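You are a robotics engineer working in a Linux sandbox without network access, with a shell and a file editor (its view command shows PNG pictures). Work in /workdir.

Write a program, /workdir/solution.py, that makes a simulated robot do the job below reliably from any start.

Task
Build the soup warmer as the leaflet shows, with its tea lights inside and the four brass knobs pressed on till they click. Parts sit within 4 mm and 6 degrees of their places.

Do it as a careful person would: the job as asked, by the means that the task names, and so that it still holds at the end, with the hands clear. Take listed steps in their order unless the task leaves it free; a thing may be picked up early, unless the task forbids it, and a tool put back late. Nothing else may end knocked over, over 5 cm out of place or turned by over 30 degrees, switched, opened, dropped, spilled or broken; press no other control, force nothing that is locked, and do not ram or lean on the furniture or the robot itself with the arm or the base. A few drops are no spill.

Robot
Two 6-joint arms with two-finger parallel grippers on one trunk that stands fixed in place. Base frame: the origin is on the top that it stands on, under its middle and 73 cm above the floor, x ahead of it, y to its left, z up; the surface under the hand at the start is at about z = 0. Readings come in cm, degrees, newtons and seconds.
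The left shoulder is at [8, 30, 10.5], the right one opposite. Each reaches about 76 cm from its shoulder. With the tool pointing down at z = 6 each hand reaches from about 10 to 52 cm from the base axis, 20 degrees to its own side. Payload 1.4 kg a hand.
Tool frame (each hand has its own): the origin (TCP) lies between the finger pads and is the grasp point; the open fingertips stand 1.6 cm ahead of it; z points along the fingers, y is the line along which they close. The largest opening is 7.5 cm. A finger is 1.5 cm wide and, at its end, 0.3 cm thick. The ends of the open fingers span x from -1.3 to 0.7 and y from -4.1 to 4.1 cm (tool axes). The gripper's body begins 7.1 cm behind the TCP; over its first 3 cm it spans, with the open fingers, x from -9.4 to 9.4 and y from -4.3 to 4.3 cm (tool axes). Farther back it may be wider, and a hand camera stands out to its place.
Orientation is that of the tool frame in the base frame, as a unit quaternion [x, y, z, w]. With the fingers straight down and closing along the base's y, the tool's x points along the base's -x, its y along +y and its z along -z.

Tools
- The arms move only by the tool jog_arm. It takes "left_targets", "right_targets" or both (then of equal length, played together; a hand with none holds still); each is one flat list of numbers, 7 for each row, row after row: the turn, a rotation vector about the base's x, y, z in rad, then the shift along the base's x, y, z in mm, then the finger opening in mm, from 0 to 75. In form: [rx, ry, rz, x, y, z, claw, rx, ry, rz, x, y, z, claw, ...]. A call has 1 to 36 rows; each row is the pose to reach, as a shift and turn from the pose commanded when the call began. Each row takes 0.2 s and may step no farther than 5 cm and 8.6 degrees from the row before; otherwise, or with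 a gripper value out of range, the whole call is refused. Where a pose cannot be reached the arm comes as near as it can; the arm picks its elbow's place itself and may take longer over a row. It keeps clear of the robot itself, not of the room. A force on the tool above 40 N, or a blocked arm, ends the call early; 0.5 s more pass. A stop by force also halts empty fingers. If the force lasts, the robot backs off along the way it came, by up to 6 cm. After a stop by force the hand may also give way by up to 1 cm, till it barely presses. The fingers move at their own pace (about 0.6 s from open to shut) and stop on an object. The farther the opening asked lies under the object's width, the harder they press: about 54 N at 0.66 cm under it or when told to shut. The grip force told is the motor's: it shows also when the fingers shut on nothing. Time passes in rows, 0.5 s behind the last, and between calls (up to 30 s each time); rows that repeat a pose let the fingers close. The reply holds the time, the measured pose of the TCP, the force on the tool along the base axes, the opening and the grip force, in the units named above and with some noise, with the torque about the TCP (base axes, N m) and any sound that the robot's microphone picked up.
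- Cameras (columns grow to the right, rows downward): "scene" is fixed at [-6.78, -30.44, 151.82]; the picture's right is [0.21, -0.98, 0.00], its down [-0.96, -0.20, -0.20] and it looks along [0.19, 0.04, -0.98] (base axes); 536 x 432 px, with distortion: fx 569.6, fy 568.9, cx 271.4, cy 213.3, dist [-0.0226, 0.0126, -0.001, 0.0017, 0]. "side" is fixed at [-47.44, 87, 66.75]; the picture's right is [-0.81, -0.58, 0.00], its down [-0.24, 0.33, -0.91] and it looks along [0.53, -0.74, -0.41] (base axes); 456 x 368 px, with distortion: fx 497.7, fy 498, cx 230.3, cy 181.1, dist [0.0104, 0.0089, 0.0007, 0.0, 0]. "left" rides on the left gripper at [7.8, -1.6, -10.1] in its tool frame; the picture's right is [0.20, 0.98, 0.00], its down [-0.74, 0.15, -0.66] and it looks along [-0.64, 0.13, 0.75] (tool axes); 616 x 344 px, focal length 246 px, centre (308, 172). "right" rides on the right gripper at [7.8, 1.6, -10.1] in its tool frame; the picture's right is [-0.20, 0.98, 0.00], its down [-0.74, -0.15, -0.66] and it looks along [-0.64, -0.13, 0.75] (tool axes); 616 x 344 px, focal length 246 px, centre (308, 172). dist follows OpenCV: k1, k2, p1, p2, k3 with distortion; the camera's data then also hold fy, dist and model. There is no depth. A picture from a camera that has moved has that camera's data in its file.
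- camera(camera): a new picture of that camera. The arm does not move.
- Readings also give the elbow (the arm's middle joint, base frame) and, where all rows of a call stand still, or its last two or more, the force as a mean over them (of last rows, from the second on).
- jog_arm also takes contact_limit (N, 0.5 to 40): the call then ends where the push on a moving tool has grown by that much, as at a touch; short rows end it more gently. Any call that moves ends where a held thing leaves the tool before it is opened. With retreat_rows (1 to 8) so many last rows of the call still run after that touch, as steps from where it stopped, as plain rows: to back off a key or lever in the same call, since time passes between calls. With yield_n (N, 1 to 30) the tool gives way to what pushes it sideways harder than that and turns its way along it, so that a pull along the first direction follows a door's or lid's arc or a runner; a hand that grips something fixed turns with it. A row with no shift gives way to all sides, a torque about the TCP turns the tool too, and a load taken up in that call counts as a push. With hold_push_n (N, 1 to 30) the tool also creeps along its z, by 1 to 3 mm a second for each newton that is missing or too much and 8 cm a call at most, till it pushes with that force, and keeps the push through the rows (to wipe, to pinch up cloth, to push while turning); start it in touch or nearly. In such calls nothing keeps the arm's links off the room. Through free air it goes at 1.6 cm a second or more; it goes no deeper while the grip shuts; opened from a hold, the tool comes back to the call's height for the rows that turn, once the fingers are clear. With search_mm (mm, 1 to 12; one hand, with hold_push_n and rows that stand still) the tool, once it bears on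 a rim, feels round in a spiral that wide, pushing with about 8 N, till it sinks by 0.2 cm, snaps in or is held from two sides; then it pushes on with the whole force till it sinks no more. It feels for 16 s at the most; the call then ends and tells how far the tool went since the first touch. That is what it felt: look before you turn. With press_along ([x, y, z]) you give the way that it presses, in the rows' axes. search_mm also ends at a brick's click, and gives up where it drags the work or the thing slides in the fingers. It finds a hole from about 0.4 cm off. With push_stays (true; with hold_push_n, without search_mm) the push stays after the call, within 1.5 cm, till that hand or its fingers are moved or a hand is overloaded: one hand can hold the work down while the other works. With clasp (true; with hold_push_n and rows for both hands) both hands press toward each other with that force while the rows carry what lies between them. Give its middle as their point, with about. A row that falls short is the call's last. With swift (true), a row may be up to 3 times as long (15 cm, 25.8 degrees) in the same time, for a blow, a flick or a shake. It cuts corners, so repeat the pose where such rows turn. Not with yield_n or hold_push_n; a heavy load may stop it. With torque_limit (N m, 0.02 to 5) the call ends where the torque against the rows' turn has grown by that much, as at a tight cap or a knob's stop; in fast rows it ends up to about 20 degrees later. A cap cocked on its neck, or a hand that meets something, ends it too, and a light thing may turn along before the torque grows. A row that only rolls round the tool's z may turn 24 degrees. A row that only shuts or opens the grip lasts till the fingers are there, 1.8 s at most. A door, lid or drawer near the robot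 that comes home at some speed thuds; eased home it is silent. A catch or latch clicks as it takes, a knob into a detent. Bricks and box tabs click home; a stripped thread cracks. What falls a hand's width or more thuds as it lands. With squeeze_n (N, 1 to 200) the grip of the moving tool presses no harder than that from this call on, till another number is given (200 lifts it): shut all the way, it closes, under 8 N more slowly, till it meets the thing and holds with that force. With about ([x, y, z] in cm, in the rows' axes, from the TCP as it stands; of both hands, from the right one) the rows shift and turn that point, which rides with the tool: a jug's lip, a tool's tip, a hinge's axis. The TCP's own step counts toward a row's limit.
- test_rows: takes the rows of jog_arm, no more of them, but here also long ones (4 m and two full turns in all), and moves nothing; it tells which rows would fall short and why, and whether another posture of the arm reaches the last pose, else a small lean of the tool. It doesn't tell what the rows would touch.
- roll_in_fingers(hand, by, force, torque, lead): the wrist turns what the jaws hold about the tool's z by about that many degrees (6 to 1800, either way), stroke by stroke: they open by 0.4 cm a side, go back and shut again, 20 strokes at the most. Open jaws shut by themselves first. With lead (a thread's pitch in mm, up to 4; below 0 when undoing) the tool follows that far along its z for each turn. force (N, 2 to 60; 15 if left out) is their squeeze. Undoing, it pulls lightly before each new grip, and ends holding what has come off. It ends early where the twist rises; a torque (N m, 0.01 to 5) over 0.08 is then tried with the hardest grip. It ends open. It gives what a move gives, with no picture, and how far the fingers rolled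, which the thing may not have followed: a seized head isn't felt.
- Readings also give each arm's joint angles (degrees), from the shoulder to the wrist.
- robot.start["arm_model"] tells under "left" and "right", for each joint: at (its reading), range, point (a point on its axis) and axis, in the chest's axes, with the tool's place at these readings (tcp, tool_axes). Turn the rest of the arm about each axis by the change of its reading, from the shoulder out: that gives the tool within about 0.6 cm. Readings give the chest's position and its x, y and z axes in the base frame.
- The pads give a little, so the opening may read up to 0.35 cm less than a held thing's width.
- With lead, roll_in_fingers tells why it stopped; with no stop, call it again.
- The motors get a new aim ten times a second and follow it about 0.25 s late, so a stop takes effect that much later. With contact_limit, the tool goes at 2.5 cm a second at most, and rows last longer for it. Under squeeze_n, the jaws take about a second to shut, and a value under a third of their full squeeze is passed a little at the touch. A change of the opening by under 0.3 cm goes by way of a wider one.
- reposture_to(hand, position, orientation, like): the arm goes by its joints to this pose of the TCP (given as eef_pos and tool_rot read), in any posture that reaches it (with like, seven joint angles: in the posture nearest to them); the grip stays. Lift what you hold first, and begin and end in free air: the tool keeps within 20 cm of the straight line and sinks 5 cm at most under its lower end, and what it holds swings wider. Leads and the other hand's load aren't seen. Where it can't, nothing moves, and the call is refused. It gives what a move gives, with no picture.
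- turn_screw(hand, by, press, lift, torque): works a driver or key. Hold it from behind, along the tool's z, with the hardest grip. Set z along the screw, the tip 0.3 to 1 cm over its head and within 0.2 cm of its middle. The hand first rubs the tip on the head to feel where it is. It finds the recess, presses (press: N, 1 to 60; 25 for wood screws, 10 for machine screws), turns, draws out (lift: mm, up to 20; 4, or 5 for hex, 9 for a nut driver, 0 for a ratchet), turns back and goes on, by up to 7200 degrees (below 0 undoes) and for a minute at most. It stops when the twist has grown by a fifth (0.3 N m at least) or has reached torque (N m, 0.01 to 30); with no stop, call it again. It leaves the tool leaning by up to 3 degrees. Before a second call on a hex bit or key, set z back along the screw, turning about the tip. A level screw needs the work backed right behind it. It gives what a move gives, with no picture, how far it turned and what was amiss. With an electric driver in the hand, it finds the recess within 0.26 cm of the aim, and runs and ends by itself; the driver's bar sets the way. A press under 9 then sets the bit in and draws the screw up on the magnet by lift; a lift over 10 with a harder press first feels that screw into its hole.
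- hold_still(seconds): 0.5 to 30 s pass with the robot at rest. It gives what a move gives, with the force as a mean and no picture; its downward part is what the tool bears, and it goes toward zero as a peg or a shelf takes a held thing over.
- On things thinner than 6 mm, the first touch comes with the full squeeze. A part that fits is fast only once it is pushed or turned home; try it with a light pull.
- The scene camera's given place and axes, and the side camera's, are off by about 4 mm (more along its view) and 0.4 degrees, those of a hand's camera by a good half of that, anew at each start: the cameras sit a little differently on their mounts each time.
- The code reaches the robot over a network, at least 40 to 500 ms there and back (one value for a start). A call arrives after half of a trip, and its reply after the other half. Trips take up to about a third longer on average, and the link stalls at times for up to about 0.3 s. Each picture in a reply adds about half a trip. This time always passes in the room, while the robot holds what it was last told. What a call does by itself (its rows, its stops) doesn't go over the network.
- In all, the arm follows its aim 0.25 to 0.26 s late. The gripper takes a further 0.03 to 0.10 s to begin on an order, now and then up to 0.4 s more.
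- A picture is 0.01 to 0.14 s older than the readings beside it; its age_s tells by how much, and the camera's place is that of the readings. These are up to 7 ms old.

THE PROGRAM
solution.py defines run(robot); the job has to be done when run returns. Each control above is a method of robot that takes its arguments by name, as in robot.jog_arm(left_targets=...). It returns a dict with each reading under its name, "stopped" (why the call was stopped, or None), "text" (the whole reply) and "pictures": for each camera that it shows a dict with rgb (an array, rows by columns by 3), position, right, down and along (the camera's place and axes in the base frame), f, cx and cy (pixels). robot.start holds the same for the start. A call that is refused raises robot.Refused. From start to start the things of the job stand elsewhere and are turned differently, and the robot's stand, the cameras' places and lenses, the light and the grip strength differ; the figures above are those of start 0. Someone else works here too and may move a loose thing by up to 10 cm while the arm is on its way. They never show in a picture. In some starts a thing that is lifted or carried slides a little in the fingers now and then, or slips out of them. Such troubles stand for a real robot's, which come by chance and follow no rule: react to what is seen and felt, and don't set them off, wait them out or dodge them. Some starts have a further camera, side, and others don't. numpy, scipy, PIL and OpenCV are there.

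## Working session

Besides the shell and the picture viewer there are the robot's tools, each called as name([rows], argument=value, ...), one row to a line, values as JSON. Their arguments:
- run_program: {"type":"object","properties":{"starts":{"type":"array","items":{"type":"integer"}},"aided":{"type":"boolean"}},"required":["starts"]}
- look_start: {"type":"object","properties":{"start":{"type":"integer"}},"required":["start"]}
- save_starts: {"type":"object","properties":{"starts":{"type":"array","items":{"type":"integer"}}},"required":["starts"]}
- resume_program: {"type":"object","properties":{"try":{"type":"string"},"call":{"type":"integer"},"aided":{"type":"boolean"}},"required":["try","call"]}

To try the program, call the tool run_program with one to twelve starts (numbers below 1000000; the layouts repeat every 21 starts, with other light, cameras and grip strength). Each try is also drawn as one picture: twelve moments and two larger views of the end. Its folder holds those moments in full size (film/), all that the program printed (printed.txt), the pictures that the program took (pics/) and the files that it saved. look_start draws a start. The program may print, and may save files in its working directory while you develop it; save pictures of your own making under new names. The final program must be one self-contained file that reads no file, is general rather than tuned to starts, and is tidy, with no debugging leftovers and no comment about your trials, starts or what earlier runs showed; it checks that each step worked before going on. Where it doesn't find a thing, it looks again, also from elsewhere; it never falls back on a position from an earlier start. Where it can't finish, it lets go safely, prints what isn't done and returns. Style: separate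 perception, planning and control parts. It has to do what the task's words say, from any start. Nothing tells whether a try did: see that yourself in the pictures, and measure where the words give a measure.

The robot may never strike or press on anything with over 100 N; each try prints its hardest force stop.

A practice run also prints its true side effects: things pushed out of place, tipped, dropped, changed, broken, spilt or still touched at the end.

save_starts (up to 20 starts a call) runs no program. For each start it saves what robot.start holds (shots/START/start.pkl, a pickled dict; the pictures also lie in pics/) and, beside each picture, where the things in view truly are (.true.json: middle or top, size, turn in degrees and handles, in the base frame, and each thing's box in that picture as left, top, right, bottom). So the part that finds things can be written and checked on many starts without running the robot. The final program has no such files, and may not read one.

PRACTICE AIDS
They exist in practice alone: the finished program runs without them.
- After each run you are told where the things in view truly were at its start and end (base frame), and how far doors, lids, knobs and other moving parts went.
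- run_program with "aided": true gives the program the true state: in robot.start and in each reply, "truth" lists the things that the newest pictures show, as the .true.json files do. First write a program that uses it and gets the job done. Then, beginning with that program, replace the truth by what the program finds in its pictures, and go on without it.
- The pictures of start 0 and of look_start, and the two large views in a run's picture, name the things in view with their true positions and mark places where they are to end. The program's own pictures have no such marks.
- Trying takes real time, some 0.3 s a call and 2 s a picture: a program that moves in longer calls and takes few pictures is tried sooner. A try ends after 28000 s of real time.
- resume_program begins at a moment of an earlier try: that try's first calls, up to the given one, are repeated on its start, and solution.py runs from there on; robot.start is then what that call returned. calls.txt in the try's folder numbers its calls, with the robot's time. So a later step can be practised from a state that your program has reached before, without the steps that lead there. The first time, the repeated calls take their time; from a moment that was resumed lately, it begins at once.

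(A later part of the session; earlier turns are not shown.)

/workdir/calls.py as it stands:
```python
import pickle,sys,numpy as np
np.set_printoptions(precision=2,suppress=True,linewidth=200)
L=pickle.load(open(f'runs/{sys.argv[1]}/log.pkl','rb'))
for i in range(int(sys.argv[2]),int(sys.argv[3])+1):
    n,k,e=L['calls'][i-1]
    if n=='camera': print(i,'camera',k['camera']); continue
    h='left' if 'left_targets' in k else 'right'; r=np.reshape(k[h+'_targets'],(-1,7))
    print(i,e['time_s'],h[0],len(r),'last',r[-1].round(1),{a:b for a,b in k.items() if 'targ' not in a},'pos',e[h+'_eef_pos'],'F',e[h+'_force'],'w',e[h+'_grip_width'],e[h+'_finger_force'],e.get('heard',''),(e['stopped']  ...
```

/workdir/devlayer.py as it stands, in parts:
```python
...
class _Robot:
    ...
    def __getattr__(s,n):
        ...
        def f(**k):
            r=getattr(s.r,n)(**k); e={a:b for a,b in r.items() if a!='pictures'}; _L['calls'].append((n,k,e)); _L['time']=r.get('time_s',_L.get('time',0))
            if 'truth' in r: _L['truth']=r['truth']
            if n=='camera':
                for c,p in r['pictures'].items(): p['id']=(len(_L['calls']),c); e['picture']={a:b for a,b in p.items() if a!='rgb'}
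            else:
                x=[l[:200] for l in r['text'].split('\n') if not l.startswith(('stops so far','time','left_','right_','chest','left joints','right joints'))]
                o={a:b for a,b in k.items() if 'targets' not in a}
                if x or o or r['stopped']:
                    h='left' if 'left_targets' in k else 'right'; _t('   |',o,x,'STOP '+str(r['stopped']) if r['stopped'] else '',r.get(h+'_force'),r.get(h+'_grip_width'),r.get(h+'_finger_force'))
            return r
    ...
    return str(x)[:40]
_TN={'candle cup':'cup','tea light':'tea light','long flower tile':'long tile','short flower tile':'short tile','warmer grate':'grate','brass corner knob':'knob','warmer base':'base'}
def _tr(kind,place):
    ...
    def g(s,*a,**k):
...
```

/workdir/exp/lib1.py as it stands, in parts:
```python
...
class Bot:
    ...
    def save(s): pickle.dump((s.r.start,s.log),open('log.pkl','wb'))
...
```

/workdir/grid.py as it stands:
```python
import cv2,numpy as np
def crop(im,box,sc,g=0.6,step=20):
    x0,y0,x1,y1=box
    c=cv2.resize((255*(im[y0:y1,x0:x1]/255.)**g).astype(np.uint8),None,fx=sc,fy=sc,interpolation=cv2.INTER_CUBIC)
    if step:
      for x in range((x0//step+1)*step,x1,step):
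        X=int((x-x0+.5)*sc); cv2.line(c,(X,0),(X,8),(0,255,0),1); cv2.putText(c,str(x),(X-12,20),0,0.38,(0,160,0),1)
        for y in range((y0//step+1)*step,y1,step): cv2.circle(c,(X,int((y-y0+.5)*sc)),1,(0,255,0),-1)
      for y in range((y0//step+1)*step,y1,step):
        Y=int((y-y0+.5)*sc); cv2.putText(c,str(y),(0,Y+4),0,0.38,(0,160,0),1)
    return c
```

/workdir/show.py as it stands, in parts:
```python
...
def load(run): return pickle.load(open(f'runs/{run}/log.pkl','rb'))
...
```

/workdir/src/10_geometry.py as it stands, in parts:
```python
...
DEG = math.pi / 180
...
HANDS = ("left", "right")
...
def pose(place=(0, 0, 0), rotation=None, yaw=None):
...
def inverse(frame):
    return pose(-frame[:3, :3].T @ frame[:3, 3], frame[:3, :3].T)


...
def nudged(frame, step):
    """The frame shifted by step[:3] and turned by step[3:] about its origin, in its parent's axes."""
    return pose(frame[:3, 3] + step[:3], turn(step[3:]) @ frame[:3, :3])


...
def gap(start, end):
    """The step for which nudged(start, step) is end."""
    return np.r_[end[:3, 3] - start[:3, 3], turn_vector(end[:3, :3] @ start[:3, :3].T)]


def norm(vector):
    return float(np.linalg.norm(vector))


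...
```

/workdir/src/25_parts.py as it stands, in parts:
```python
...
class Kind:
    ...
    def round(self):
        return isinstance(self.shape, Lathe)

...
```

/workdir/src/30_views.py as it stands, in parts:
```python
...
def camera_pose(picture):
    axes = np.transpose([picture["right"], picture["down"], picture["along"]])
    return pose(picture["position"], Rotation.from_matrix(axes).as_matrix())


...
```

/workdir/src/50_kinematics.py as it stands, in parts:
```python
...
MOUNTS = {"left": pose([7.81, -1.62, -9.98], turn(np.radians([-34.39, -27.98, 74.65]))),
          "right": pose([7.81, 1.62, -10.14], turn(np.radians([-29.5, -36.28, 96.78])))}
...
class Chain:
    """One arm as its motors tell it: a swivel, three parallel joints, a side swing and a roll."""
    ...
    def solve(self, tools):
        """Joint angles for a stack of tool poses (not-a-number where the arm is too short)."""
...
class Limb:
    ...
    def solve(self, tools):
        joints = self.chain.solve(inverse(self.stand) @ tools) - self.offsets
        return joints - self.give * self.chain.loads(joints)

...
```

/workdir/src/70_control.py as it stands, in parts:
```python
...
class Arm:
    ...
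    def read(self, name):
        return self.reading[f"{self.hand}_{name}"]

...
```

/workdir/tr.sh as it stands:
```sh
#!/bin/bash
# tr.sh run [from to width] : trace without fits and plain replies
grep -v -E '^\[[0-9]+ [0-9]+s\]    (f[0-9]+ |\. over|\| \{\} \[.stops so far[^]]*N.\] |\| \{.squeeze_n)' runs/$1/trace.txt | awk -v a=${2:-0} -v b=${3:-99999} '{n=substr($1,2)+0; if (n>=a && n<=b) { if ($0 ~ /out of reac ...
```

```bash
cd /workdir && ./tr.sh 011_start12 335 434 150; echo; ./tr.sh 011_start5 160 175; ./tr.sh 011_start5 250 270;  python3 calls.py 011_start5 259 265
```

```text
[342] . in [1.6 0.6 8.6 0.1 0. -0.1] -0.44
[345] . left [0.4 -1.7 0.9 -0.4 -0.5 0. ]
[345] -> truth [34.7, 11.6, 3.1] y139.0 T0 truth [35.1, 17.7, 4.8] y-93.0 T0
[345] examine long tile[44.2 -9.5 3.7]T0 right
[350] -> truth [43.9, -10.4, 3.7] y-89.0 T0 long tile[46. -9.2 3.7]T0r-3.04 long tile[38.8 -9.6 3.7]T0
[350] pick right long tile[46. -9.2 3.7]T0r c4.2 ->1 [29.3 18.9 4.6]T0 pitch25
[350] TROUBLE the right arm found no way to a place
[350] recover
[351] examine long tile[38.8 -9.6 3.7]T0 left
[357] -> truth [38.5, -10.5, 3.7] y-89.0 T0 long tile[46. -9.2 3.7]T0r-3.04 long tile[39. -9.9 3.7]T0l-0.85
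[357] examine long tile[39. -9.9 3.7]T0l right
[363] -> truth [38.5, -10.5, 3.7] y-89.0 T0 long tile[46. -9.2 3.7]T0r-3.04 long tile[39.7 -9.8 3.7]T0r-2.19
[363] pick right long tile[39.7 -9.8 3.7]T0r c4.1 ->1 [29.3 18.9 4.6]T0 pitch25
[363] TROUBLE the right arm found no way to a place
[363] recover
[364] examine long tile[39.7 -9.8 3.7]T0r left
[370] -> truth [38.5, -10.5, 3.7] y-89.0 T0 long tile[46. -9.2 3.7]T0r-3.04 long tile[38.9 -9.8 3.7]T0l-0.83
[370] pick left long tile[38.9 -9.8 3.7]T0l c4.1 ->1 [29.3 18.9 4.6]T0 pitch20
[384] seat 1
[409] . in [4.8 -2.2 46.7 0.8 -19.3 0.7] 1.81
[421] TROUBLE a pose is out of reach
[421] -> truth [29.7, 18.6, 10.8] y-93.0 T10 truth [35.1, 17.7, 4.8] y-93.0 T0
[421] recover
[422] set_down
[433] examine long tile[38.9 -9.8 3.8]T0l left
[434] TROUBLE the left arm found no way to a place
[434] -> truth [39.2, -10.1, 5.3] y-87.0 T0 long tile[46. -9.2 3.7]T0r-3.04 long tile[38.9 -9.8 3.8]T0l+0.00
[434] Traceback (most recent call last):

[160] | {} ['head pan, tilt: [-17.8, 62.2]'] [-0.4, 0.2, 0.1] 7.52 0.0
[161] | {} ['head pan, tilt: [-17.8, 62.2]'] [1.7, 1.4, -0.9] 7.52 0.1
[162] -> truth [15.6, -6.6, 0.9] y92.0 T0 tl[47.1 52.3 0.8]T0 tl[3.6 36.4 0.8]T0 tl[14.1 64.6 0.8]T0 tl[59.7 -36.5 0.8]T0 tl[14.1 47.8 0.8]T0 tl[51.6 
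[162] examine tl[47.1 52.3 0.8]T0 left
[163] | {} ['head pan, tilt: [-17.8, 62.2]'] [2.0, 2.4, -3.2] 7.52 0.0
[164] | {} ['head pan, tilt: [-17.8, 62.2]'] [-0.9, 0.1, -3.2] 7.52 0.0
[165] | {} ['head pan, tilt: [-17.8, 62.2]'] [-2.6, -2.1, -0.4] 7.5 0.0
[167] | {} ['head pan, tilt: [-17.8, 62.2]'] [-0.6, -1.6, 0.4] 7.5 0.0
[168] -> truth [15.0, 16.5, 0.9] y45.0 T0 tl[3.6 36.4 0.8]T0 tl[14.1 64.6 0.8]T0 tl[59.7 -36.5 0.8]T0 tl[14.1 47.8 0.8]T0 tl[51.6 47.2 0.8]T0 tl[14.1 
[168] examine tl[14.1 64.6 0.8]T0 left
[169] | {} ['head pan, tilt: [-17.8, 62.2]'] [2.4, -4.1, 0.4] 7.49 0.1
[171] | {} ['head pan, tilt: [-17.8, 62.2]'] [4.0, -7.4, 11.9] 7.39 0.1
[171] TROUBLE the left arm found no way to a place
[171] -> truth [15.0, 16.5, 0.9] y45.0 T0 tl[3.6 36.4 0.8]T0 tl[14.1 64.6 0.8]T0 tl[59.7 -36.5 0.8]T0 tl[14.1 47.8 0.8]T0 tl[51.6 47.2 0.8]T0 tl[14.1 
[171] recover
[172] | {} ['head pan, tilt: [-17.8, 62.2]'] [4.3, -10.1, -2.9] 7.4 0.0
[172] examine tl[14.1 64.6 0.8]T0 left
[173] | {} ['head pan, tilt: [-17.8, 62.2]'] [0.1, -2.7, 0.2] 7.51 0.0
[173] TROUBLE the left arm found no way to a place
[173] -> truth [15.0, 16.5, 0.9] y45.0 T0 tl[3.6 36.4 0.8]T0 tl[14.1 64.6 0.8]T0 tl[59.7 -36.5 0.8]T0 tl[14.1 47.8 0.8]T0 tl[51.6 47.2 0.8]T0 tl[14.1 
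[173] recover
[174] | {} ['head pan, tilt: [-17.8, 62.2]'] [-1.4, -1.2, -1.1] 7.51 0.1
[174] examine tl[14.1 64.6 0.8]T0 left
[175] | {} ['head pan, tilt: [-17.8, 62.2]'] [-0.7, -2.4, -0.8] 7.51 0.1
[250] | {} ['head pan, tilt: [-17.8, 62.2]'] [-2.4, -1.3, -1.0] 7.51 0.1
[251] -> truth [15.0, 16.5, 0.9] y45.0 T0 tl[7.2 38.2 0.8]T0 tl[15. 62.8 0.8]T0 tl[3.6 36.4 0.8]T0 tl[59.7 -36.5 0.8]T0 tl[14.7 54.1 0.8]T0 tl[51.6 47
[251] examine tl[15. 62.8 0.8]T0 left
[252] | {} ['head pan, tilt: [-17.8, 62.2]'] [-1.0, -0.3, -0.2] 7.51 0.1
[254] | {} ['head pan, tilt: [-17.8, 62.2]'] [-1.1, -1.9, 0.1] 7.51 0.1
[255] -> truth [15.0, 16.5, 0.9] y45.0 T0 tl[14.1 65.5 0.8]T0 tl[7.2 38.2 0.8]T0 tl[3.6 36.4 0.8]T0 tl[59.7 -36.5 0.8]T0 tl[51.6 47.2 0.8]T0 tl[30.3 -
[255] examine tl[14.1 65.5 0.8]T0 left
[256] | {} ['head pan, tilt: [-17.8, 62.2]'] [-0.4, -3.2, -0.6] 7.51 0.1
[258] | {} ['head pan, tilt: [-17.8, 62.2]'] [2.6, 3.3, 1.1] 7.5 0.1
[259] -> truth [15.0, 16.5, 0.9] y45.0 T0 tl[7.2 38.2 0.8]T0 tl[3.6 36.4 0.8]T0 tl[59.7 -36.5 0.8]T0 tl[14.4 58. 0.8]T0 tl[51.6 47.2 0.8]T0 tl[30.3 -5
[259] examine tl[59.7 -36.5 0.8]T0 right
[260] | {} ['head pan, tilt: [-17.8, 62.2]'] [0.6, 1.2, 1.7] 7.51 0.0
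[261] | {} ['head pan, tilt: [-17.8, 62.2]'] [1.1, -1.2, 1.4] 7.52 0.2
[262] | {} ['head pan, tilt: [-17.8, 62.2]', 'stops so far: 1, the hardest at 40 N', 'stopped in row 11 (right hand): the force on the tool passed its
[262] TROUBLE the right arm stopped in row 11 (right hand): the force on the tool passed its limit at 40 N (the readings are from after the stop); the
[262] -> truth [15.6, -15.5, 0.9] y159.0 T0 tl[7.2 38.2 0.8]T0 tl[3.6 36.4 0.8]T0 tl[59.7 -36.5 0.8]T0 tl[14.4 58. 0.8]T0 tl[51.6 47.2 0.8]T0 tl[30.3 
[262] recover
[263] | {} ['head pan, tilt: [-17.8, 62.2]', 'stops so far: 1, the hardest at 40 N'] [-7.1, 1.5, -4.1] 7.52 0.1
[263] examine tl[59.7 -36.5 0.8]T0 right
[264] | {} ['head pan, tilt: [-17.8, 62.2]', 'stops so far: 2, the hardest at 40 N', 'stopped in row 4 (right hand): the force on the tool passed its 
[264] TROUBLE the right arm stopped in row 4 (right hand): the force on the tool passed its limit at 40 N (the readings are from after the stop); the 
[264] -> truth [15.6, -15.5, 0.9] y159.0 T0 tl[7.2 38.2 0.8]T0 tl[3.6 36.4 0.8]T0 tl[59.7 -36.5 0.8]T0 tl[14.4 58. 0.8]T0 tl[51.6 47.2 0.8]T0 tl[30.3 
[264] recover
[265] | {} ['head pan, tilt: [-17.8, 62.2]', 'stops so far: 2, the hardest at 40 N'] [-4.5, 1.4, -2.4] 7.52 0.1
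[265] Traceback (most recent call last):
259 camera left
260 660.2 l 11 last [   0.1    0.    -0.8  -52.5 -206.4  118.7   75. ] {} pos [10.65, 43.54, 18.37] F [0.6, 1.2, 1.7] w 7.51 0.0  
261 663.9 r 12 last [  0.3  -0.4   0.3 248.6  95.1 111.3  75. ] {} pos [35.22, -33.8, 29.21] F [1.1, -1.2, 1.4] w 7.52 0.2  
262 666.8 r 12 last [  -0.6    0.     0.9  222.7  -26.1 -229.3   75. ] {} pos [54.09, -36.61, 11.95] F [1.3, -0.5, 0.5] w 7.52 0.0  stopped in row 11 (right hand): the force on the t
263 668.3 r 4 last [-0.   0.   0.  -0.9 -3.8 34.8 75. ] {} pos [53.82, -36.88, 15.65] F [-7.1, 1.5, -4.1] w 7.52 0.1  
264 671.9 r 5 last [ -0.1   0.    0.2  36.7   4.7 -93.7  75. ] {} pos [55.17, -37.04, 13.23] F [0.0, -0.3, 0.4] w 7.52 0.0  stopped in row 4 (right hand): the force on the to
265 673.4 r 4 last [-0.   0.   0.  -0.6 -2.8 34.9 75. ] {} pos [55.24, -37.27, 16.81] F [-4.5, 1.4, -2.4] w 7.52 0.1  
```

```bash
cd /workdir && ls runs/011_start5/film | head -20; ls runs/011_start5/pics | grep scene | head -20; python3 - <<'E'
import cv2,glob,numpy as np
ims=[]
for s in (5,12,10,1):
    f=sorted(glob.glob(f'runs/011_start{s}/pics/*_scene.png'))[2]; ims.append(cv2.resize(cv2.imread(f),(640,516)))
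cv2.imwrite('v/a.png',np.vstack([np.hstack(ims[:2]),np.hstack(ims[2:])]))
E
```

```text
00_0s.png
01_22s.png
02_53s.png
03_90s.png
04_116s.png
05_162s.png
06_205s.png
07_256s.png
08_325s.png
09_442s.png
10_547s.png
11_674s.png
000_scene.json
000_scene.png
001_scene.json
001_scene.png
007_scene.json
007_scene.png
011_scene.json
011_scene.png
029_scene.json
029_scene.png
052_scene.json
052_scene.png
```

View /workdir/v/a.png

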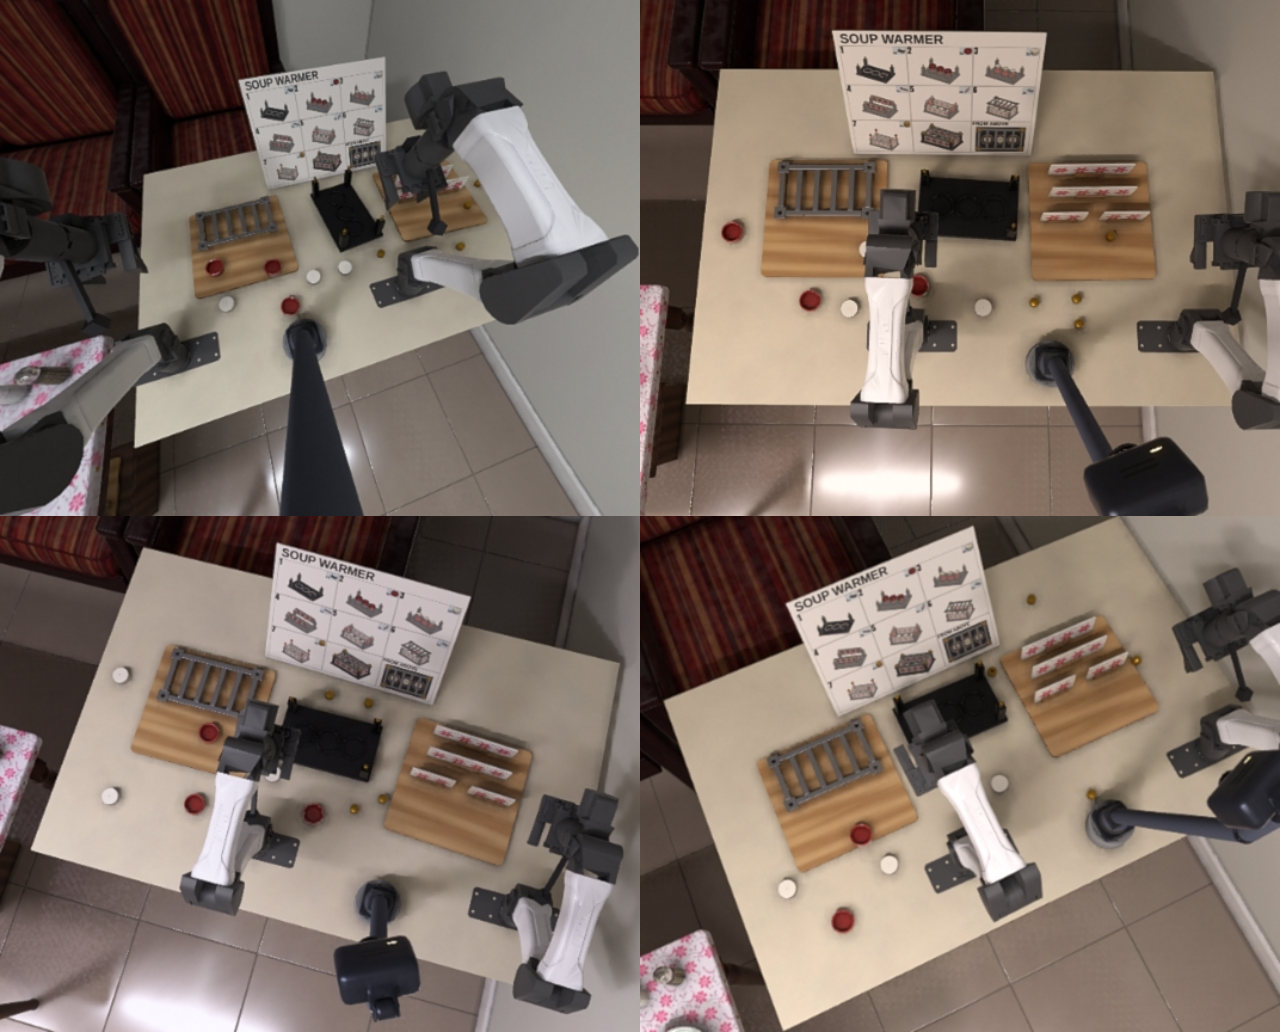

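```bash
cd /workdir && sed -i "s/if not l.startswith(('stops so far',/if not l.startswith(('head pan','stops so far',/" devlayer.py; grep -v "head pan" runs/011_start5/trace.txt | head -12 | cut -c1-420; for s in 0 1 2 3 4 8 10 12 13; do grep -m1 "   base " runs/011_start$s/trace.txt | sed -E 's/ +/ /g; s/tea light/tl/g; s/\[ /[/g; s/T0//g; s/grate.*short tile\[[^]]*\]//; s/ [01]\.[0-9]\]/]/g' | cut -c1-400; done
```

```text
[0 0s] survey
[6 8s]    f0 BASE sup 0.70 n910 d0.4 at [ 32.01 -21.8    1.2 ] T0 moved [-6.9  3.  -0.   0.   0.  -0.4]
[6 8s]    f1 GRATE sup 0.84 n1472 d0.3 at [39.25 10.13  2.4 ] T0 moved [-0.5  1.3  0.  -0.  -0.   0. ]
[6 8s]    f2 RACK sup 0.24 n448 d0.9 at [38.14  9.57  3.7 ] T0 moved [-2.6 -4.3  0.  -0.  -0.  -3. ]
[6 8s]    f3 BOARD sup 0.64 n328 d0.6 at [33.   10.04  0.  ] T0 moved [-2.5 -0.8  0.   0.  -0.  -0.1]
[6 8s]    f4 BOARD sup 0.64 n328 d0.6 at [32.99 10.03  0.  ] T0 moved [ 8.4  4.6  0.   0.  -0.  -0.1]
[9 25s]    base [ 32.01 -21.8    0.  ] 5.6 truth [32.6, -21.6, 4.8] y6.0 T0 [-70, -70] grate[39.3 10.1  2.4]T0 long tile[43.5  9.3  3.7]T0 long tile[38.1  9.6  3.7]T0 short tile[32.7 16.7  3.7]T0 short tile[32.   3.1  3.7]T0 cup[9.9 1.  0.8]T0 cup[21.6  2.8  1.8]T0 cup[26.1 17.8  1.8]T0 tea light[53.4 44.2  0.8]T0 tea light[ 3.6 36.4  0.8]T0 tea light[22.5 53.2  0.8]T0 tea light[14.1 64.6  0.8]T0 tea light[14.1 47.8 
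[9 25s] calibrate
[12 41s]    f5 BASE sup 0.79 n404 d0.2 at [ 32.18 -21.41  -0.29] T2 moved [ 1.7  4.  -2.9 -0.2  1.9 -1.2]
[14 45s]    f6 BASE sup 0.82 n354 d0.4 at [ 32.17 -21.56  -0.24] T1 moved [ 1.   2.  -2.4  0.7  0.8  0.2]
[16 50s]    f7 BASE sup 0.89 n371 d0.2 at [ 32.37 -21.64   0.  ] T0 moved [ 2.9  1.3  0.   0.  -0.2  0.2]
[18 53s]    f8 BASE sup 0.83 n360 d0.3 at [ 32.07 -21.67   0.12] T0 moved [-0.1  1.   1.2  0.1  0.1  0.1]
[9 29s] base [33.6 -22.26 0. ] 116.5 truth [34.6, -21.0, 4.8] y117.0  [-40, -70]  cup[12.6 3.7] cup[12. -3.8] cup[2.7 10.3] tl[27. 4.9] tl[35.4 -29.6 2.6] tl[37.8 4.6] tl[35.1 -36.2] tl[38.1 7.3] tl[25.2 22.9] tl[5.1 -23.] tl[3.9 -38.6] knob[9.6 -42.5] knob[48.9 -47.3] knob[20.4 -70.4] knob[28.8 -63.5]
[9 28s] base [38.88 20.19 0. ] 90.1 truth [38.4, 20.1, 4.8] y-90.0  [-70, -15]  cup[6.3 59.5] cup[21.6 49.] tl[1.5 -31.4] tl[48. 5.8] tl[48. 26.8] tl[25.5 50.8] tl[39. -18.8] tl[51.9 41.5] tl[27.3 34.9] tl[12.9 46.] knob[59.1 -11.] knob[9. -0.5] knob[45.3 6.4] knob[33.6 -25.4] knob[36.6 29.2 2.6]
[9 28s] base [32.15 1.81 0. ] 92.8 truth [32.3, 2.2, 4.8] y-87.0  [-70, -70]  cup[36.6 51.1] cup[20.4 22.3] tl[25.5 32.8] tl[-2.1 -5.] tl[17.7 28.6] tl[34.2 14.5] tl[17.4 -29.] tl[28.2 14.5] tl[31.5 14.5] tl[36.9 14.5] knob[16.2 -1.7] knob[19.8 8.2] knob[20.7 -46.1] knob[42.3 -17.6]
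[9 23s] base [37.23 20.19 0. ] 105.8 truth [36.7, 21.1, 4.8] y-74.0  [-70, -15]  cup[20.4 67.9] cup[13.2 40.9] cup[21.6 13.] tl[27.3 49.3] tl[38.4 28.6 2.6] tl[38.7 40.9] tl[16.8 39.1] tl[40.2 55.6] tl[51. 42.1] tl[36.9 34.] tl[5.1 37.3] knob[52.5 -11.6] knob[59.1 -4.1] knob[22.5 -31.1] knob[28.8 -2.9]
[9 27s] base [32.93 -9.42 0. ] 89.8 truth [33.0, -10.0, 4.8] y-90.0  [-70, -70]  cup[20.7 2.2] cup[12.6 18.4] cup[25.2 29.8] tl[22.8 20.8] tl[39. 15.1] tl[22.5 5.5] tl[35.1 37.3] tl[30.3 4.6] tl[6. -65.6] tl[48.6 -25.4] tl[48.6 10.] knob[15. -52.7] knob[14.4 -11.3] knob[32.1 -54.8] knob[42. -25.1]
[9 25s] base [34.25 -5.93 0. ] 91.0 truth [34.3, -5.4, 4.8] y-89.0  [-70, -70]  cup[22.8 -11.9] cup[19.8 4.3] cup[21. 45.7] tl[26.4 -10.7] tl[12.9 29.5] tl[26.4 -13.7] tl[33.9 19.] tl[35.1 40.6] tl[39.3 8.5] tl[-0.3 10.6] tl[7.2 10.] knob[8.7 -44.] knob[19.8 -53.9] knob[42.9 -35.3] knob[14.4 -25.1]
[9 27s] base [32.01 19.29 0. ] 90.1 truth [33.0, 20.0, 4.8] y-90.0  [-70, -20]  cup[10.2 44.8] cup[27. 46.6] cup[15.3 18.1] tl[37.5 41.2] tl[40.8 43.9] tl[38.7 55.9] tl[6.6 64.] tl[3. 35.8] tl[35.1 71.8] tl[38.1 43.9] tl[34.2 -17.9] knob[43.8 22.] knob[44.4 12.7] knob[18.9 9.4] knob[22.8 3.7]
[9 23s] base [34.99 18.64 0. ] 86.7 truth [35.1, 17.7, 4.8] y-93.0  [-70, -10]  cup[29.4 72.7] cup[13.8 53.8] cup[17.4 29.5] tl[24.9 41.2] tl[35.4 5.8] tl[37.8 -18.5] tl[40.5 6.1] tl[36.9 35.8] tl[17.7 54.7] tl[30. 6.1] tl[39.6 55.] knob[13.8 3.7] knob[14.7 -5.9] knob[9. -6.2] knob[28.8 -13.7]
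[9 28s] base [35.2 -21.6 0. ] 79.3 truth [35.6, -20.9, 4.8] y-100.0  [-40, -70]  cup[19.8 -17.] cup[25.2 -3.5] tl[39.6 -35.9] tl[48. -41.6] tl[35.4 -35.6] tl[35.4 -21.8 2.6] tl[36.9 7.6] tl[36.6 -16.1 2.6] tl[49.8 0.7] tl[35.4 -52.4] knob[20.4 -63.2] knob[25.2 -63.5] knob[31.2 -67.4] knob[57.3 -49.4]
```

```bash
cd /workdir && python3 - <<'E'
import pickle,numpy as np
for s in range(40):
    st=pickle.load(open(f'shots/{s}/start.pkl','rb')); p=st['pictures']['scene']
    print(s,np.round(p['position']).astype(int).tolist(),round(p['f']),p['rgb'].shape[:2],'side' in st['pictures'], [k for k in st if 'head' in k] or '', end=' | ' if s%2==0 else '\n')
E
```

```text
0 [-7, -30, 152] 570 (432, 536) True  | 1 [-19, 44, 144] 570 (432, 536) True 
2 [-24, -1, 144] 563 (432, 536) True  | 3 [-1, 25, 121] 419 (432, 536) True 
4 [31, -6, 117] 374 (432, 536) True  | 5 [-10, -2, 62] 207 (432, 536) True ['head pan, tilt']
6 [71, -53, 94] 408 (432, 536) True  | 7 [37, -28, 120] 417 (432, 536) True 
8 [6, 7, 119] 433 (432, 536) True  | 9 [44, -5, 109] 460 (432, 536) True 
10 [-10, 9, 154] 570 (432, 536) True  | 11 [-13, 14, 111] 450 (432, 536) True 
12 [-1, 19, 122] 454 (432, 536) True  | 13 [55, 4, 113] 526 (432, 536) True 
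14 [3, 34, 150] 570 (432, 536) True  | 15 [-22, 17, 144] 570 (432, 536) True 
16 [-5, 18, 155] 570 (432, 536) True  | 17 [23, -55, 142] 561 (432, 536) True 
18 [-19, -4, 110] 425 (432, 536) True  | 19 [-3, 17, 116] 473 (432, 536) True 
20 [-15, -15, 152] 570 (432, 536) True  | 21 [1, -33, 117] 475 (432, 536) True 
22 [-1, 33, 114] 489 (432, 536) True  | 23 [-10, 6, 112] 419 (432, 536) True 
24 [-19, 22, 152] 543 (432, 536) True  | 25 [-7, -13, 115] 513 (432, 536) True 
26 [-19, -29, 147] 570 (432, 536) True  | 27 [-9, 19, 119] 446 (432, 536) True 
28 [36, -24, 121] 416 (432, 536) True  | 29 [-2, -1, 118] 406 (432, 536) True 
30 [-2, 2, 106] 570 (432, 536) True  | 31 [0, 3, 155] 570 (432, 536) True 
32 [30, -2, 152] 564 (432, 536) True  | 33 [-4, 25, 121] 471 (432, 536) True 
34 [47, 7, 114] 528 (432, 536) True  | 35 [-16, 13, 146] 570 (432, 536) True 
36 [2, 0, 114] 437 (432, 536) True  | 37 [-31, 49, 145] 570 (432, 536) True 
38 [22, -36, 112] 445 (432, 536) True  | 39 [-32, 37, 142] 570 (432, 536) True 
```

```bash
cd /workdir && python3 - <<'E'
import pickle
st=pickle.load(open('shots/5/start.pkl','rb')); print(st['text'][-300:])
E
cat > t_fric.py <<'E'
exec(open('dev.py').read())
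def series(run,hand):
    L=pickle.load(open(f'runs/{run}/log.pkl','rb')); S=L['start']; ch=Chain(S['arm_model'][hand],np.array(S['chest position']))
    P=lambda e:pose(e[hand+'_eef_pos'],Rotation.from_quat(e[hand+'_tool_rot']).as_matrix())
    cmd=P(S); out=[]
    for i,(n,k,e) in enumerate(L['calls']):
        if n=='jog_arm' and hand+'_targets' in k:
            r=np.reshape(k[hand+'_targets'],(-1,7)); cmd=nudged(cmd,np.r_[r[-1,3:6]/10,r[-1,:3]])
            bad=bool(e['stopped']) or 'out of reach' in e['text'] or 'hold_push_n' in k
            if bad: cmd=P(e)
            out.append((i+1,len(r),ch.solve(cmd)[0],ch.solve(P(e))[0],cmd,P(e),bad,e))
    return ch,out
if __name__=='__main__':
    ch,o=series(sys.argv[1],sys.argv[2]); a,b=map(int,sys.argv[3:5])
    for p,q in zip(o,o[1:]):
        if a<=q[0]<=b: print(q[0],q[1],'dcmd',(q[2]-p[2])/DEG,'dq',(q[3]-p[3])/DEG,'err',(q[2]-q[3])/DEG,'X' if q[6] else '')
E
python3 t_fric.py 011_start10 left 196 225 | sed -E 's/ +/ /g'
```

```text
ft_torque: [0.0, -0.05, 0.02]
right_grip_width: 7.51
right_finger_force: 0.0
right_joint angles: [0.4, 26.6, 0.0, 73.4, 81.8, 89.7, 0.4]
right_elbow: [19.85, -29.9, 33.93]
chest position: [-0.02, 0.0, 10.5]
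chest axes: [[1.0, 0.0, 0.0], [0.0, 1.0, 0.0], [0.0, 0.0, 1.0]]
head pan, tilt: [-17.8, 62.2]
197 13 dcmd [ 3. 1.1 -2.44 2.7 20.87 81.77] dq [ 2.67 0.28 -1.8 1.66 20.23 81.87] err [ 0.28 0.28 -0.24 0.32 0.41 0.52] 
199 9 dcmd [-32.97 -7.74 13.22 -9.5 -7.43 -32.82] dq [-32.89 -7.2 12.56 -8.92 -7.09 -32.46] err [ 0.2 -0.26 0.42 -0.25 0.08 0.16] 
201 16 dcmd [ 6.04 8.22 -11.14 17.63 -4.03 -93.56] dq [ 5.97 8.06 -11.23 17.5 -4.02 -93.49] err [ 0.26 -0.1 0.51 -0.13 0.07 0.1 ] 
203 11 dcmd [43.29 1.14 -2.95 2.33 -0.62 63.14] dq [43.31 1. -2.93 2.24 -0.69 63.15] err [ 0.24 0.04 0.49 -0.04 0.15 0.09] 
205 16 dcmd [ -0.13 -11.02 14.46 -5.5 14.65 99.63] dq [ -0.07 -10.87 15. -5.64 14.62 99.11] err [ 0.17 -0.12 -0.05 0.11 0.18 0.61] 
207 4 dcmd [ -0.25 -7.49 11.51 -2.11 -14.29 0.62] dq [ -0.23 -7.69 11.47 -2.09 -13.8 1.08] err [ 0.16 0.07 -0.02 0.09 -0.31 0.15] 
209 4 dcmd [-1.27 -9.89 1.25 8.71 0.01 -1.27] dq [-1.59 -9.62 1.21 7.99 -0.16 -1.59] err [ 0.47 -0.2 0.03 0.82 -0.14 0.48] 
210 21 dcmd [ 16.48 15.2 -7.56 -7.86 0.24 -124. ] dq [ 16.46 14.73 -7.41 -6.58 -0.25 -123.73] err [ 0.5 0.27 -0.12 -0.47 0.36 0.2 ] 
212 16 dcmd [-49.86 6.29 -22.57 -13.84 4.28 48.59] dq [-49.48 6.1 -22.55 -14.16 4.05 48.48] err [ 0.12 0.46 -0.14 -0.15 0.6 0.31] 
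213 5 dcmd [ -0.87 13.07 -0.76 -12.37 -0.38 -0.27] dq [ -0.85 12.81 -0.37 -12.67 0.15 -0.21] err [ 0.1 0.71 -0.53 0.15 0.07 0.25] 
215 11 dcmd [ -7.99 13.35 -24.02 25.01 -29.66 -63.52] dq [ -8.07 14.58 -26.03 26.01 -29.59 -63.36] err [ 0.18 -0.52 1.48 -0.86 -0. 0.09] 
217 11 dcmd [ 6.6 6.43 -12.65 2.33 26.05 63.25] dq [ 6.5 6. -11.68 1.81 25.56 62.99] err [ 0.28 -0.09 0.5 -0.34 0.49 0.35] 
219 1 dcmd [ 0.18 1.32 -1.33 0.19 0.51 0.31] dq [ 0.2 1.33 -1.61 0.24 0.49 0.54] err [ 0.26 -0.1 0.78 -0.39 0.51 0.13] 
220 4 dcmd [ 0.04 -0.69 7.91 -7.01 0.04 -0.17] dq [-0.09 -0.23 7.84 -6.93 -0.1 -0.02] err [ 0.38 -0.56 0.85 -0.48 0.65 -0.03] 
221 1 dcmd [ 0.13 -0.6 0.78 -0.66 0.14 -0.15] dq [ 0.24 -0.42 0.85 -0.63 0.41 -0.35] err [ 0.27 -0.73 0.78 -0.51 0.39 0.17] 
222 1 dcmd [-0.11 -0.18 -0.06 -0.04 -0.26 0.2 ] dq [ 0.04 -0.08 0.21 -0.23 -0.04 0.04] err [ 0.12 -0.83 0.51 -0.32 0.16 0.33] 
223 1 dcmd [-0.15 -0.1 -0.27 0.19 -0.23 0.16] dq [-0.16 -0.23 -0.68 0.42 -0.34 0.2 ] err [ 0.14 -0.7 0.92 -0.55 0.27 0.29] 
224 1 dcmd [0. 0. 0. 0. 0. 0.] dq [-0.01 -0.06 -0.58 0.44 0.18 0.11] err [ 0.15 -0.64 1.5 -0.99 0.09 0.18] 
225 4 dcmd [ -0.01 1.47 -12.05 10.28 -0.26 -0.22] dq [ 0.14 0.83 -10.55 9.28 -0.17 -0.04] err [0. 0. 0. 0. 0. 0.] X
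```

```bash
cd /workdir && cat > t_fric2.py <<'E'
exec(open('t_fric.py').read().split("if __name__")[0])
rows=[];idle=[]
for s in (0,1,2,3,4,5,8,10,12,13):
  run=f'011_start{s}'; L=pickle.load(open(f'runs/{run}/log.pkl','rb'))
  for hand in HANDS:
    ch,o=series(run,hand)
    for p,q in zip(o,o[1:]):
        if p[6] or q[6]: continue
        reach=norm((q[5][:3,3]-ch.foot)[:2])
        rows.append(np.r_[s,q[1],reach,gap(p[4],q[4])[:3]*10,gap(p[5],q[5])[:3]*10,gap(p[5],p[4])[:3]*10,gap(q[5],q[4])[:3]*10,norm(q[7][hand+'_force']),q[0],hand=='left'])
        if q[0]<len(L['calls']) and L['calls'][q[0]][0]=='camera':
            e=L['calls'][q[0]][2]; idle.append(np.r_[s,q[1],reach,(np.array(e[hand+'_eef_pos'])-q[5][:3,3])*10])
R=np.array(rows); I=np.array(idle); np.save('exp/fric.npy',R)
print('idle drift to camera call: n',len(I),'sd',I[:,3:].std(0),'mean',I[:,3:].mean(0),'p95',np.percentile(np.linalg.norm(I[:,3:],axis=1),[50,90,99]))
d=np.linalg.norm(R[:,3:6],axis=1)
for name,m in (('zero',d==0),('<1.5',(d>0)&(d<1.5)),('1.5-4',(d>=1.5)&(d<4)),('4-12',(d>=4)&(d<12)),('12-50',(d>=12)&(d<50)),('big',d>=50)):
  for rn,rm in (('near',R[:,2]<33),('mid',(R[:,2]>=33)&(R[:,2]<43)),('far',R[:,2]>=43)):
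    k=m&rm&(R[:,15]<12); x=R[k]
    if len(x)>4: print(name,rn,len(x),'dmeas-dcmd sd',(x[:,6:9]-x[:,3:6]).std(0),'| cmd-meas mean',x[:,12:15].mean(0),'sd',x[:,12:15].std(0), 'p95',np.percentile(np.linalg.norm(x[:,6:9]-x[:,3:6],axis=1),95).round(1))
for s in (0,1,2,3,4,5,8,10,12,13):
    k=(R[:,0]==s)&(d<4)&(R[:,15]<12); x=R[k]; print(s,len(x),(x[:,6:9]-x[:,3:6]).std(0),x[:,12:15].mean(0),x[:,12:15].std(0))
E
python3 t_fric2.py
```

```text
Traceback (most recent call last):
  File "/workdir/t_fric2.py", line 12, in <module>
    e=L['calls'][q[0]][2]; idle.append(np.r_[s,q[1],reach,(np.array(e[hand+'_eef_pos'])-q[5][:3,3])*10])
                                                                    ~^^^^^^^^^^^^^^^^^
KeyError: 'left_eef_pos'
```

```bash
cd /workdir && python3 - <<'E'
import pickle
L=pickle.load(open('runs/011_start10/log.pkl','rb'))
for n,k,e in L['calls'][:60]:
    if n=='camera' and k['camera']=='left': print({a:(b if a!='truth' else '') for a,b in e.items()}); break
E
sed -i "s/e=L\['calls'\]\[q\[0\]\]\[2\]; idle.append.*/e=L['calls'][q[0]][2]['picture']; idle.append(np.r_[s,q[1],reach,((camera_pose(e)@inverse(MOUNTS[hand]))[:3,3]-q[5][:3,3])*10]) if L['calls'][q[0]][1]['camera']==hand else 0/" t_fric2.py; python3 t_fric2.py
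```

```text
{'stopped': None, 'text': 'taken', 'taken': '', 'truth': '', 'picture': {'position': array([19.63, 22.47, 26.32]), 'right': array([ 0.1493,  0.9872, -0.0569]), 'down': array([ 0.5606, -0.0371,  0.8272]), 'along': array([ 0.8145, -0.1554, -0.559 ]), 'f': 246.1, 'cx': 308.0, 'cy': 172.0, 'age_s': 0.039, 'id': (11, 'left')}}
idle drift to camera call: n 1079 sd [0.6  0.67 0.28] mean [-0.15  0.18  0.01] p95 [0.86 1.4  1.9 ]
zero near 79 dmeas-dcmd sd [0.41 0.92 0.57] | cmd-meas mean [ 0.1   0.22 -0.53] sd [1.18 1.27 2.56] p95 2.6
zero mid 40 dmeas-dcmd sd [0.59 0.48 0.88] | cmd-meas mean [-1.22  0.89  0.18] sd [1.82 2.06 4.2 ] p95 2.0
zero far 14 dmeas-dcmd sd [0.72 0.47 4.7 ] | cmd-meas mean [-0.8   1.12 -0.08] sd [2.61 3.12 4.19] p95 9.3
<1.5 near 78 dmeas-dcmd sd [0.72 0.54 0.72] | cmd-meas mean [-0.04 -0.09  0.34] sd [1.34 1.61 1.41] p95 2.1
<1.5 mid 62 dmeas-dcmd sd [0.68 0.63 1.17] | cmd-meas mean [-0.27  0.35  1.07] sd [1.41 1.45 2.48] p95 3.2
<1.5 far 17 dmeas-dcmd sd [0.67 1.13 2.01] | cmd-meas mean [ 0.42 -0.16  0.62] sd [1.27 2.47 2.36] p95 4.5
1.5-4 near 167 dmeas-dcmd sd [0.88 0.69 1.29] | cmd-meas mean [ 0.27  0.94 -1.03] sd [2.21 2.76 3.7 ] p95 3.0
1.5-4 mid 160 dmeas-dcmd sd [0.81 0.94 1.4 ] | cmd-meas mean [-0.36  0.56  0.31] sd [2.28 4.81 5.  ] p95 3.5
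1.5-4 far 55 dmeas-dcmd sd [0.96 1.01 1.88] | cmd-meas mean [-0.22  0.52  1.8 ] sd [2.21 3.07 2.63] p95 3.6
4-12 near 158 dmeas-dcmd sd [1.   0.97 2.99] | cmd-meas mean [-0.29  0.14 -2.4 ] sd [2.03 2.1  3.96] p95 5.6
4-12 mid 110 dmeas-dcmd sd [1.16 1.36 3.17] | cmd-meas mean [-0.57 -0.9  -2.34] sd [2.33 6.65 5.07] p95 5.8
4-12 far 38 dmeas-dcmd sd [1.27 1.56 3.89] | cmd-meas mean [-1.88  1.47 -3.62] sd [2.58 2.89 6.22] p95 10.3
12-50 near 320 dmeas-dcmd sd [1.22 1.1  3.06] | cmd-meas mean [-0.11  0.25  0.78] sd [1.57 2.97 2.32] p95 6.6
12-50 mid 220 dmeas-dcmd sd [1.47 2.63 3.16] | cmd-meas mean [-0.75  0.69  1.5 ] sd [2.09 2.44 3.71] p95 6.7
12-50 far 72 dmeas-dcmd sd [1.35 1.36 5.34] | cmd-meas mean [-0.56  0.52  0.2 ] sd [1.92 2.42 4.05] p95 6.6
big near 588 dmeas-dcmd sd [1.81 1.6  2.52] | cmd-meas mean [-0.41  0.05  0.39] sd [1.51 1.42 1.74] p95 5.4
big mid 278 dmeas-dcmd sd [2.11 1.73 3.09] | cmd-meas mean [-0.17  0.14  0.64] sd [2.13 2.14 2.59] p95 6.8
big far 134 dmeas-dcmd sd [1.91 1.83 4.99] | cmd-meas mean [-0.04  0.3   0.83] sd [1.97 2.43 4.38] p95 7.6
0 16 [0.34 0.4  0.75] [-0.09  0.   -0.68] [0.64 0.64 1.39]
1 66 [0.71 0.75 1.28] [ 0.24  0.11 -0.33] [0.92 0.99 2.28]
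2 125 [0.77 0.84 1.3 ] [ 0.42 -0.2   0.95] [1.42 1.8  2.48]
3 30 [0.58 0.54 1.09] [-1.57  0.49  3.55] [2.48 1.19 4.03]
4 22 [0.57 0.67 1.04] [ 0.02 -0.33 -0.11] [1.   0.82 1.29]
5 30 [0.71 0.73 1.46] [ 0.17 -0.15  0.78] [0.91 0.56 1.79]
8 93 [0.69 0.74 1.22] [ 0.17 -0.07  0.01] [0.86 1.05 2.61]
10 125 [0.8  1.03 2.06] [-1.05  1.83 -0.56] [2.89 5.87 5.4 ]
12 90 [0.89 0.74 1.19] [ 0.21  1.56 -0.96] [2.67 3.28 4.94]
13 75 [0.88 0.66 1.3 ] [-0.25  0.12 -0.19] [1.23 0.88 2.21]
```

```bash
cd /workdir && cat > t_fric3.py <<'E'
exec(open('t_fric.py').read().split("if __name__")[0])
R=np.load('exp/fric.npy'); d=np.linalg.norm(R[:,3:6],axis=1); ok=(R[:,15]<12)&(np.abs(R[:,9:15]).max(1)<9)
for name,m in (('zero',d==0),('<4',(d>0)&(d<4)),('4-12',(d>=4)&(d<12)),('12-50',(d>=12)&(d<50))):
    x=R[m&ok]
    for i in range(3):
        A=np.c_[x[:,3+i],x[:,9+i],np.sign(x[:,3+i])*(abs(x[:,3+i])>1.5),np.ones(len(x))]; c=np.linalg.lstsq(A,x[:,6+i],rcond=None)[0]; print(name,len(x),'xyz'[i],'dmeas= dcmd,prev err,sign,1:',c,'res',(x[:,6+i]-A@c).std().round(2))
for s in (2,8,10,12):
  run=f'011_start{s}'; L=pickle.load(open(f'runs/{run}/log.pkl','rb'))
  for hand in HANDS:
    ch,o=series(run,hand); g=[]
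    for q in o:
        if q[0]<len(L['calls']) and L['calls'][q[0]][0]=='camera' and L['calls'][q[0]][1]['camera']==hand:
            c=camera_pose(L['calls'][q[0]][2]['picture']); g.append(gap(MOUNTS[hand],inverse(q[5])@c)*[10,10,10,57,57,57])
    print(s,hand,np.mean(g,0),np.std(g,0))
E
python3 t_fric3.py
```

```text
zero 127 x dmeas= dcmd,prev err,sign,1: [0.   0.07 0.   0.06] res 0.49
zero 127 y dmeas= dcmd,prev err,sign,1: [ 0.    0.05  0.   -0.12] res 0.68
zero 127 z dmeas= dcmd,prev err,sign,1: [ 0.    0.08 -0.   -0.15] res 0.73
<4 508 x dmeas= dcmd,prev err,sign,1: [ 0.76  0.17  0.26 -0.  ] res 0.73
<4 508 y dmeas= dcmd,prev err,sign,1: [ 0.86  0.1   0.11 -0.11] res 0.73
<4 508 z dmeas= dcmd,prev err,sign,1: [ 0.51  0.2   0.38 -0.45] res 1.17
4-12 254 x dmeas= dcmd,prev err,sign,1: [ 1.1   0.19 -0.63  0.13] res 0.96
4-12 254 y dmeas= dcmd,prev err,sign,1: [ 1.06  0.19 -0.45  0.09] res 1.0
4-12 254 z dmeas= dcmd,prev err,sign,1: [ 0.76  0.28 -0.31 -0.28] res 1.95
12-50 587 x dmeas= dcmd,prev err,sign,1: [1.   0.37 0.18 0.1 ] res 1.06
12-50 587 y dmeas= dcmd,prev err,sign,1: [ 0.99  0.24  0.27 -0.01] res 1.12
12-50 587 z dmeas= dcmd,prev err,sign,1: [ 0.93  0.58  0.42 -0.54] res 1.7
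2 left [ 0.14 -0.68 -0.01 -0.03  0.01 -0.05] [0.58 0.63 0.22 0.07 0.05 0.06]
2 right [-0.26 -0.12 -0.07 -0.05  0.01 -0.07] [0.48 0.46 0.24 0.07 0.06 0.06]
8 left [ 0.37 -0.25 -0.24 -0.05  0.02 -0.06] [0.85 0.53 0.26 0.07 0.09 0.08]
8 right [ 0.3   0.1   0.01  0.01  0.03 -0.09] [0.36 0.39 0.21 0.08 0.09 0.06]
10 left [-0.08  0.27 -0.24  0.   -0.01  0.03] [0.59 0.58 0.29 0.09 0.08 0.07]
10 right [-0.24  0.26  0.29 -0.03  0.03 -0.04] [0.48 0.39 0.29 0.09 0.08 0.07]
12 left [ 0.27  0.41 -0.29 -0.01  0.01  0.03] [0.63 0.49 0.31 0.07 0.07 0.06]
12 right [ 0.    0.32  0.1  -0.04 -0.02 -0.03] [0.33 0.31 0.26 0.06 0.08 0.07]
```

```bash
cd /workdir && grep -E "TILE" runs/011_start12/trace.txt | head -30 | sed -E 's/ +/ /g' | cut -c1-130; grep -E "TILE" runs/011_start10/trace.txt | head -4 | sed -E 's/ +/ /g' | cut -c1-130
```

```text
[350 675s] f187 LONG_TILE sup 0.55 n348 d0.6 at [45.99 -9.22 0.66] T0 moved [ 18.1 2.7 -30.4 0. -0. 0.1]
[357 699s] f190 LONG_TILE sup 0.70 n308 d0.4 at [38.97 -9.87 2.85] T0 moved [ 2. -2.6 -8.5 -0.1 -0. 0.2]
[363 717s] f193 LONG_TILE sup 0.68 n382 d0.5 at [39.72 -9.83 1.51] T0 moved [ 7.5 0.4 -21.9 0. 0. 0.4]
[370 740s] f196 LONG_TILE sup 0.79 n252 d0.3 at [38.93 -9.84 2.87] T0 moved [-7.9 -0.1 -8.3 -0.1 -0. -0.5]
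[373 749s] f197 LONG_TILE sup 0.95 n82 d1.4 at [ 38.72 -10.14 2.91] T0 moved [-2. -3. 0.4 0.2 0.2 0.3]
[384 759s] f198 LONG_TILE sup 0.93 n81 d1.2 at [38.73 -9.94 6.61] T3 moved [ 1.4 -0.2 0.7 1.9 0.5 0.2]
[384 759s] f199 LONG_TILE sup 0.93 n79 d4.0 at [38.67 -9.83 6.93] T1 moved [0.8 0.9 3.9 1. 0.1 0.1]
[387 764s] f200 LONG_TILE sup 0.95 n79 d1.3 at [29.16 19.09 13. ] T1 moved [-0.5 1. -0.3 1.3 -0.4 -0.2]
[387 764s] f201 LONG_TILE sup 0.95 n80 d4.1 at [29.19 19.11 12.87] T2 moved [-0.2 1.2 -1.6 2.2 -0.4 -0. ]
[392 768s] f203 LONG_TILE sup 0.88 n75 d1.4 at [29.39 18.76 11.14] T2 moved [-0.8 0.7 -0.2 2.5 -1.1 -0.5]
[392 768s] f204 LONG_TILE sup 0.94 n78 d4.0 at [29.45 18.84 10.93] T5 moved [-0.2 1.6 -2.4 6. -0.8 0. ]
[397 771s] f206 LONG_TILE sup 0.94 n81 d1.4 at [29.42 18.82 10.91] T2 moved [-1. 0.4 -0.4 1.5 -1.2 -0.8]
[397 771s] f207 LONG_TILE sup 0.98 n95 d3.8 at [29.49 18.97 10.8 ] T6 moved [-0.3 2. -1.4 6.3 -0.4 -0.2]
[402 774s] f209 LONG_TILE sup 0.95 n104 d1.3 at [29.7 19.04 10.97] T1 moved [-0.4 0.1 -0.1 0.7 -0.3 -0.4]
[402 774s] f210 LONG_TILE sup 0.97 n108 d3.7 at [29.72 19.22 11.12] T4 moved [-0.1 2. 1.4 3.6 0.3 0.1]
[409 781s] f212 LONG_TILE sup 0.47 n104 d1.5 at [29.55 18.86 9.87] T2 moved [-0.6 0.3 -0.5 0.9 -1.5 -1. ]
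[409 781s] f213 LONG_TILE sup 0.96 n131 d2.7 at [29.71 19.42 9.23] T20 moved [ 1. 5.9 -6.8 19.9 0.3 0.9]
[413 784s] f215 LONG_TILE sup 0.40 n123 d1.4 at [29.47 19.28 10.71] T3 moved [-0. 1.2 -2.6 3.1 0.8 -0.2]
[413 784s] f216 LONG_TILE sup 0.93 n136 d4.4 at [29.49 19.21 10.45] T12 moved [ 0.1 0.5 -5.1 11.9 0.1 -0.2]
[418 788s] f218 LONG_TILE sup 0.52 n123 d1.3 at [29.59 18.98 11. ] T1 moved [ 0.6 0.4 -1.8 -0.1 0.6 -0.2]
[418 788s] f219 LONG_TILE sup 0.60 n136 d3.5 at [29.55 19.26 9.93] T5 moved [ 0.2 3.3 -12.4 5. 0.1 -0. ]
[421 790s] f221 LONG_TILE sup 0.46 n123 d1.3 at [29.5 18.92 10.82] T1 moved [ 0.1 0.1 -0.3 0.2 0.2 0. ]
[421 790s] f222 LONG_TILE sup 0.59 n140 d3.6 at [29.48 19.05 9.94] T7 moved [-0.1 1.4 -9.1 6.2 -0.3 0.1]
[377 782s] f194 LONG_TILE sup 0.71 n306 d0.4 at [ 35.8 -12.99 2.58] T0 moved [ 5.5 0.1 -11.2 -0. -0. -0.3]
[381 793s] f195 LONG_TILE sup 0.71 n86 d1.6 at [ 35.46 -13.31 2.62] T0 moved [-3.4 -3.2 0.4 0.2 -0.1 0.5]
[390 803s] f196 LONG_TILE sup 0.88 n80 d1.3 at [ 35.27 -13.21 6.49] T2 moved [1.1 0.3 0.4 1.7 0.5 0.1]
[390 803s] f197 LONG_TILE sup 0.99 n76 d3.9 at [ 35.23 -13.01 6.96] T2 moved [0.7 2.3 5. 1.3 0.2 0.2]
```

```bash
cd /workdir && python3 show.py 011_start12 187 190 197 209 r=0 s=1.25 c=2 g=.7
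```

```text
(no output)
```

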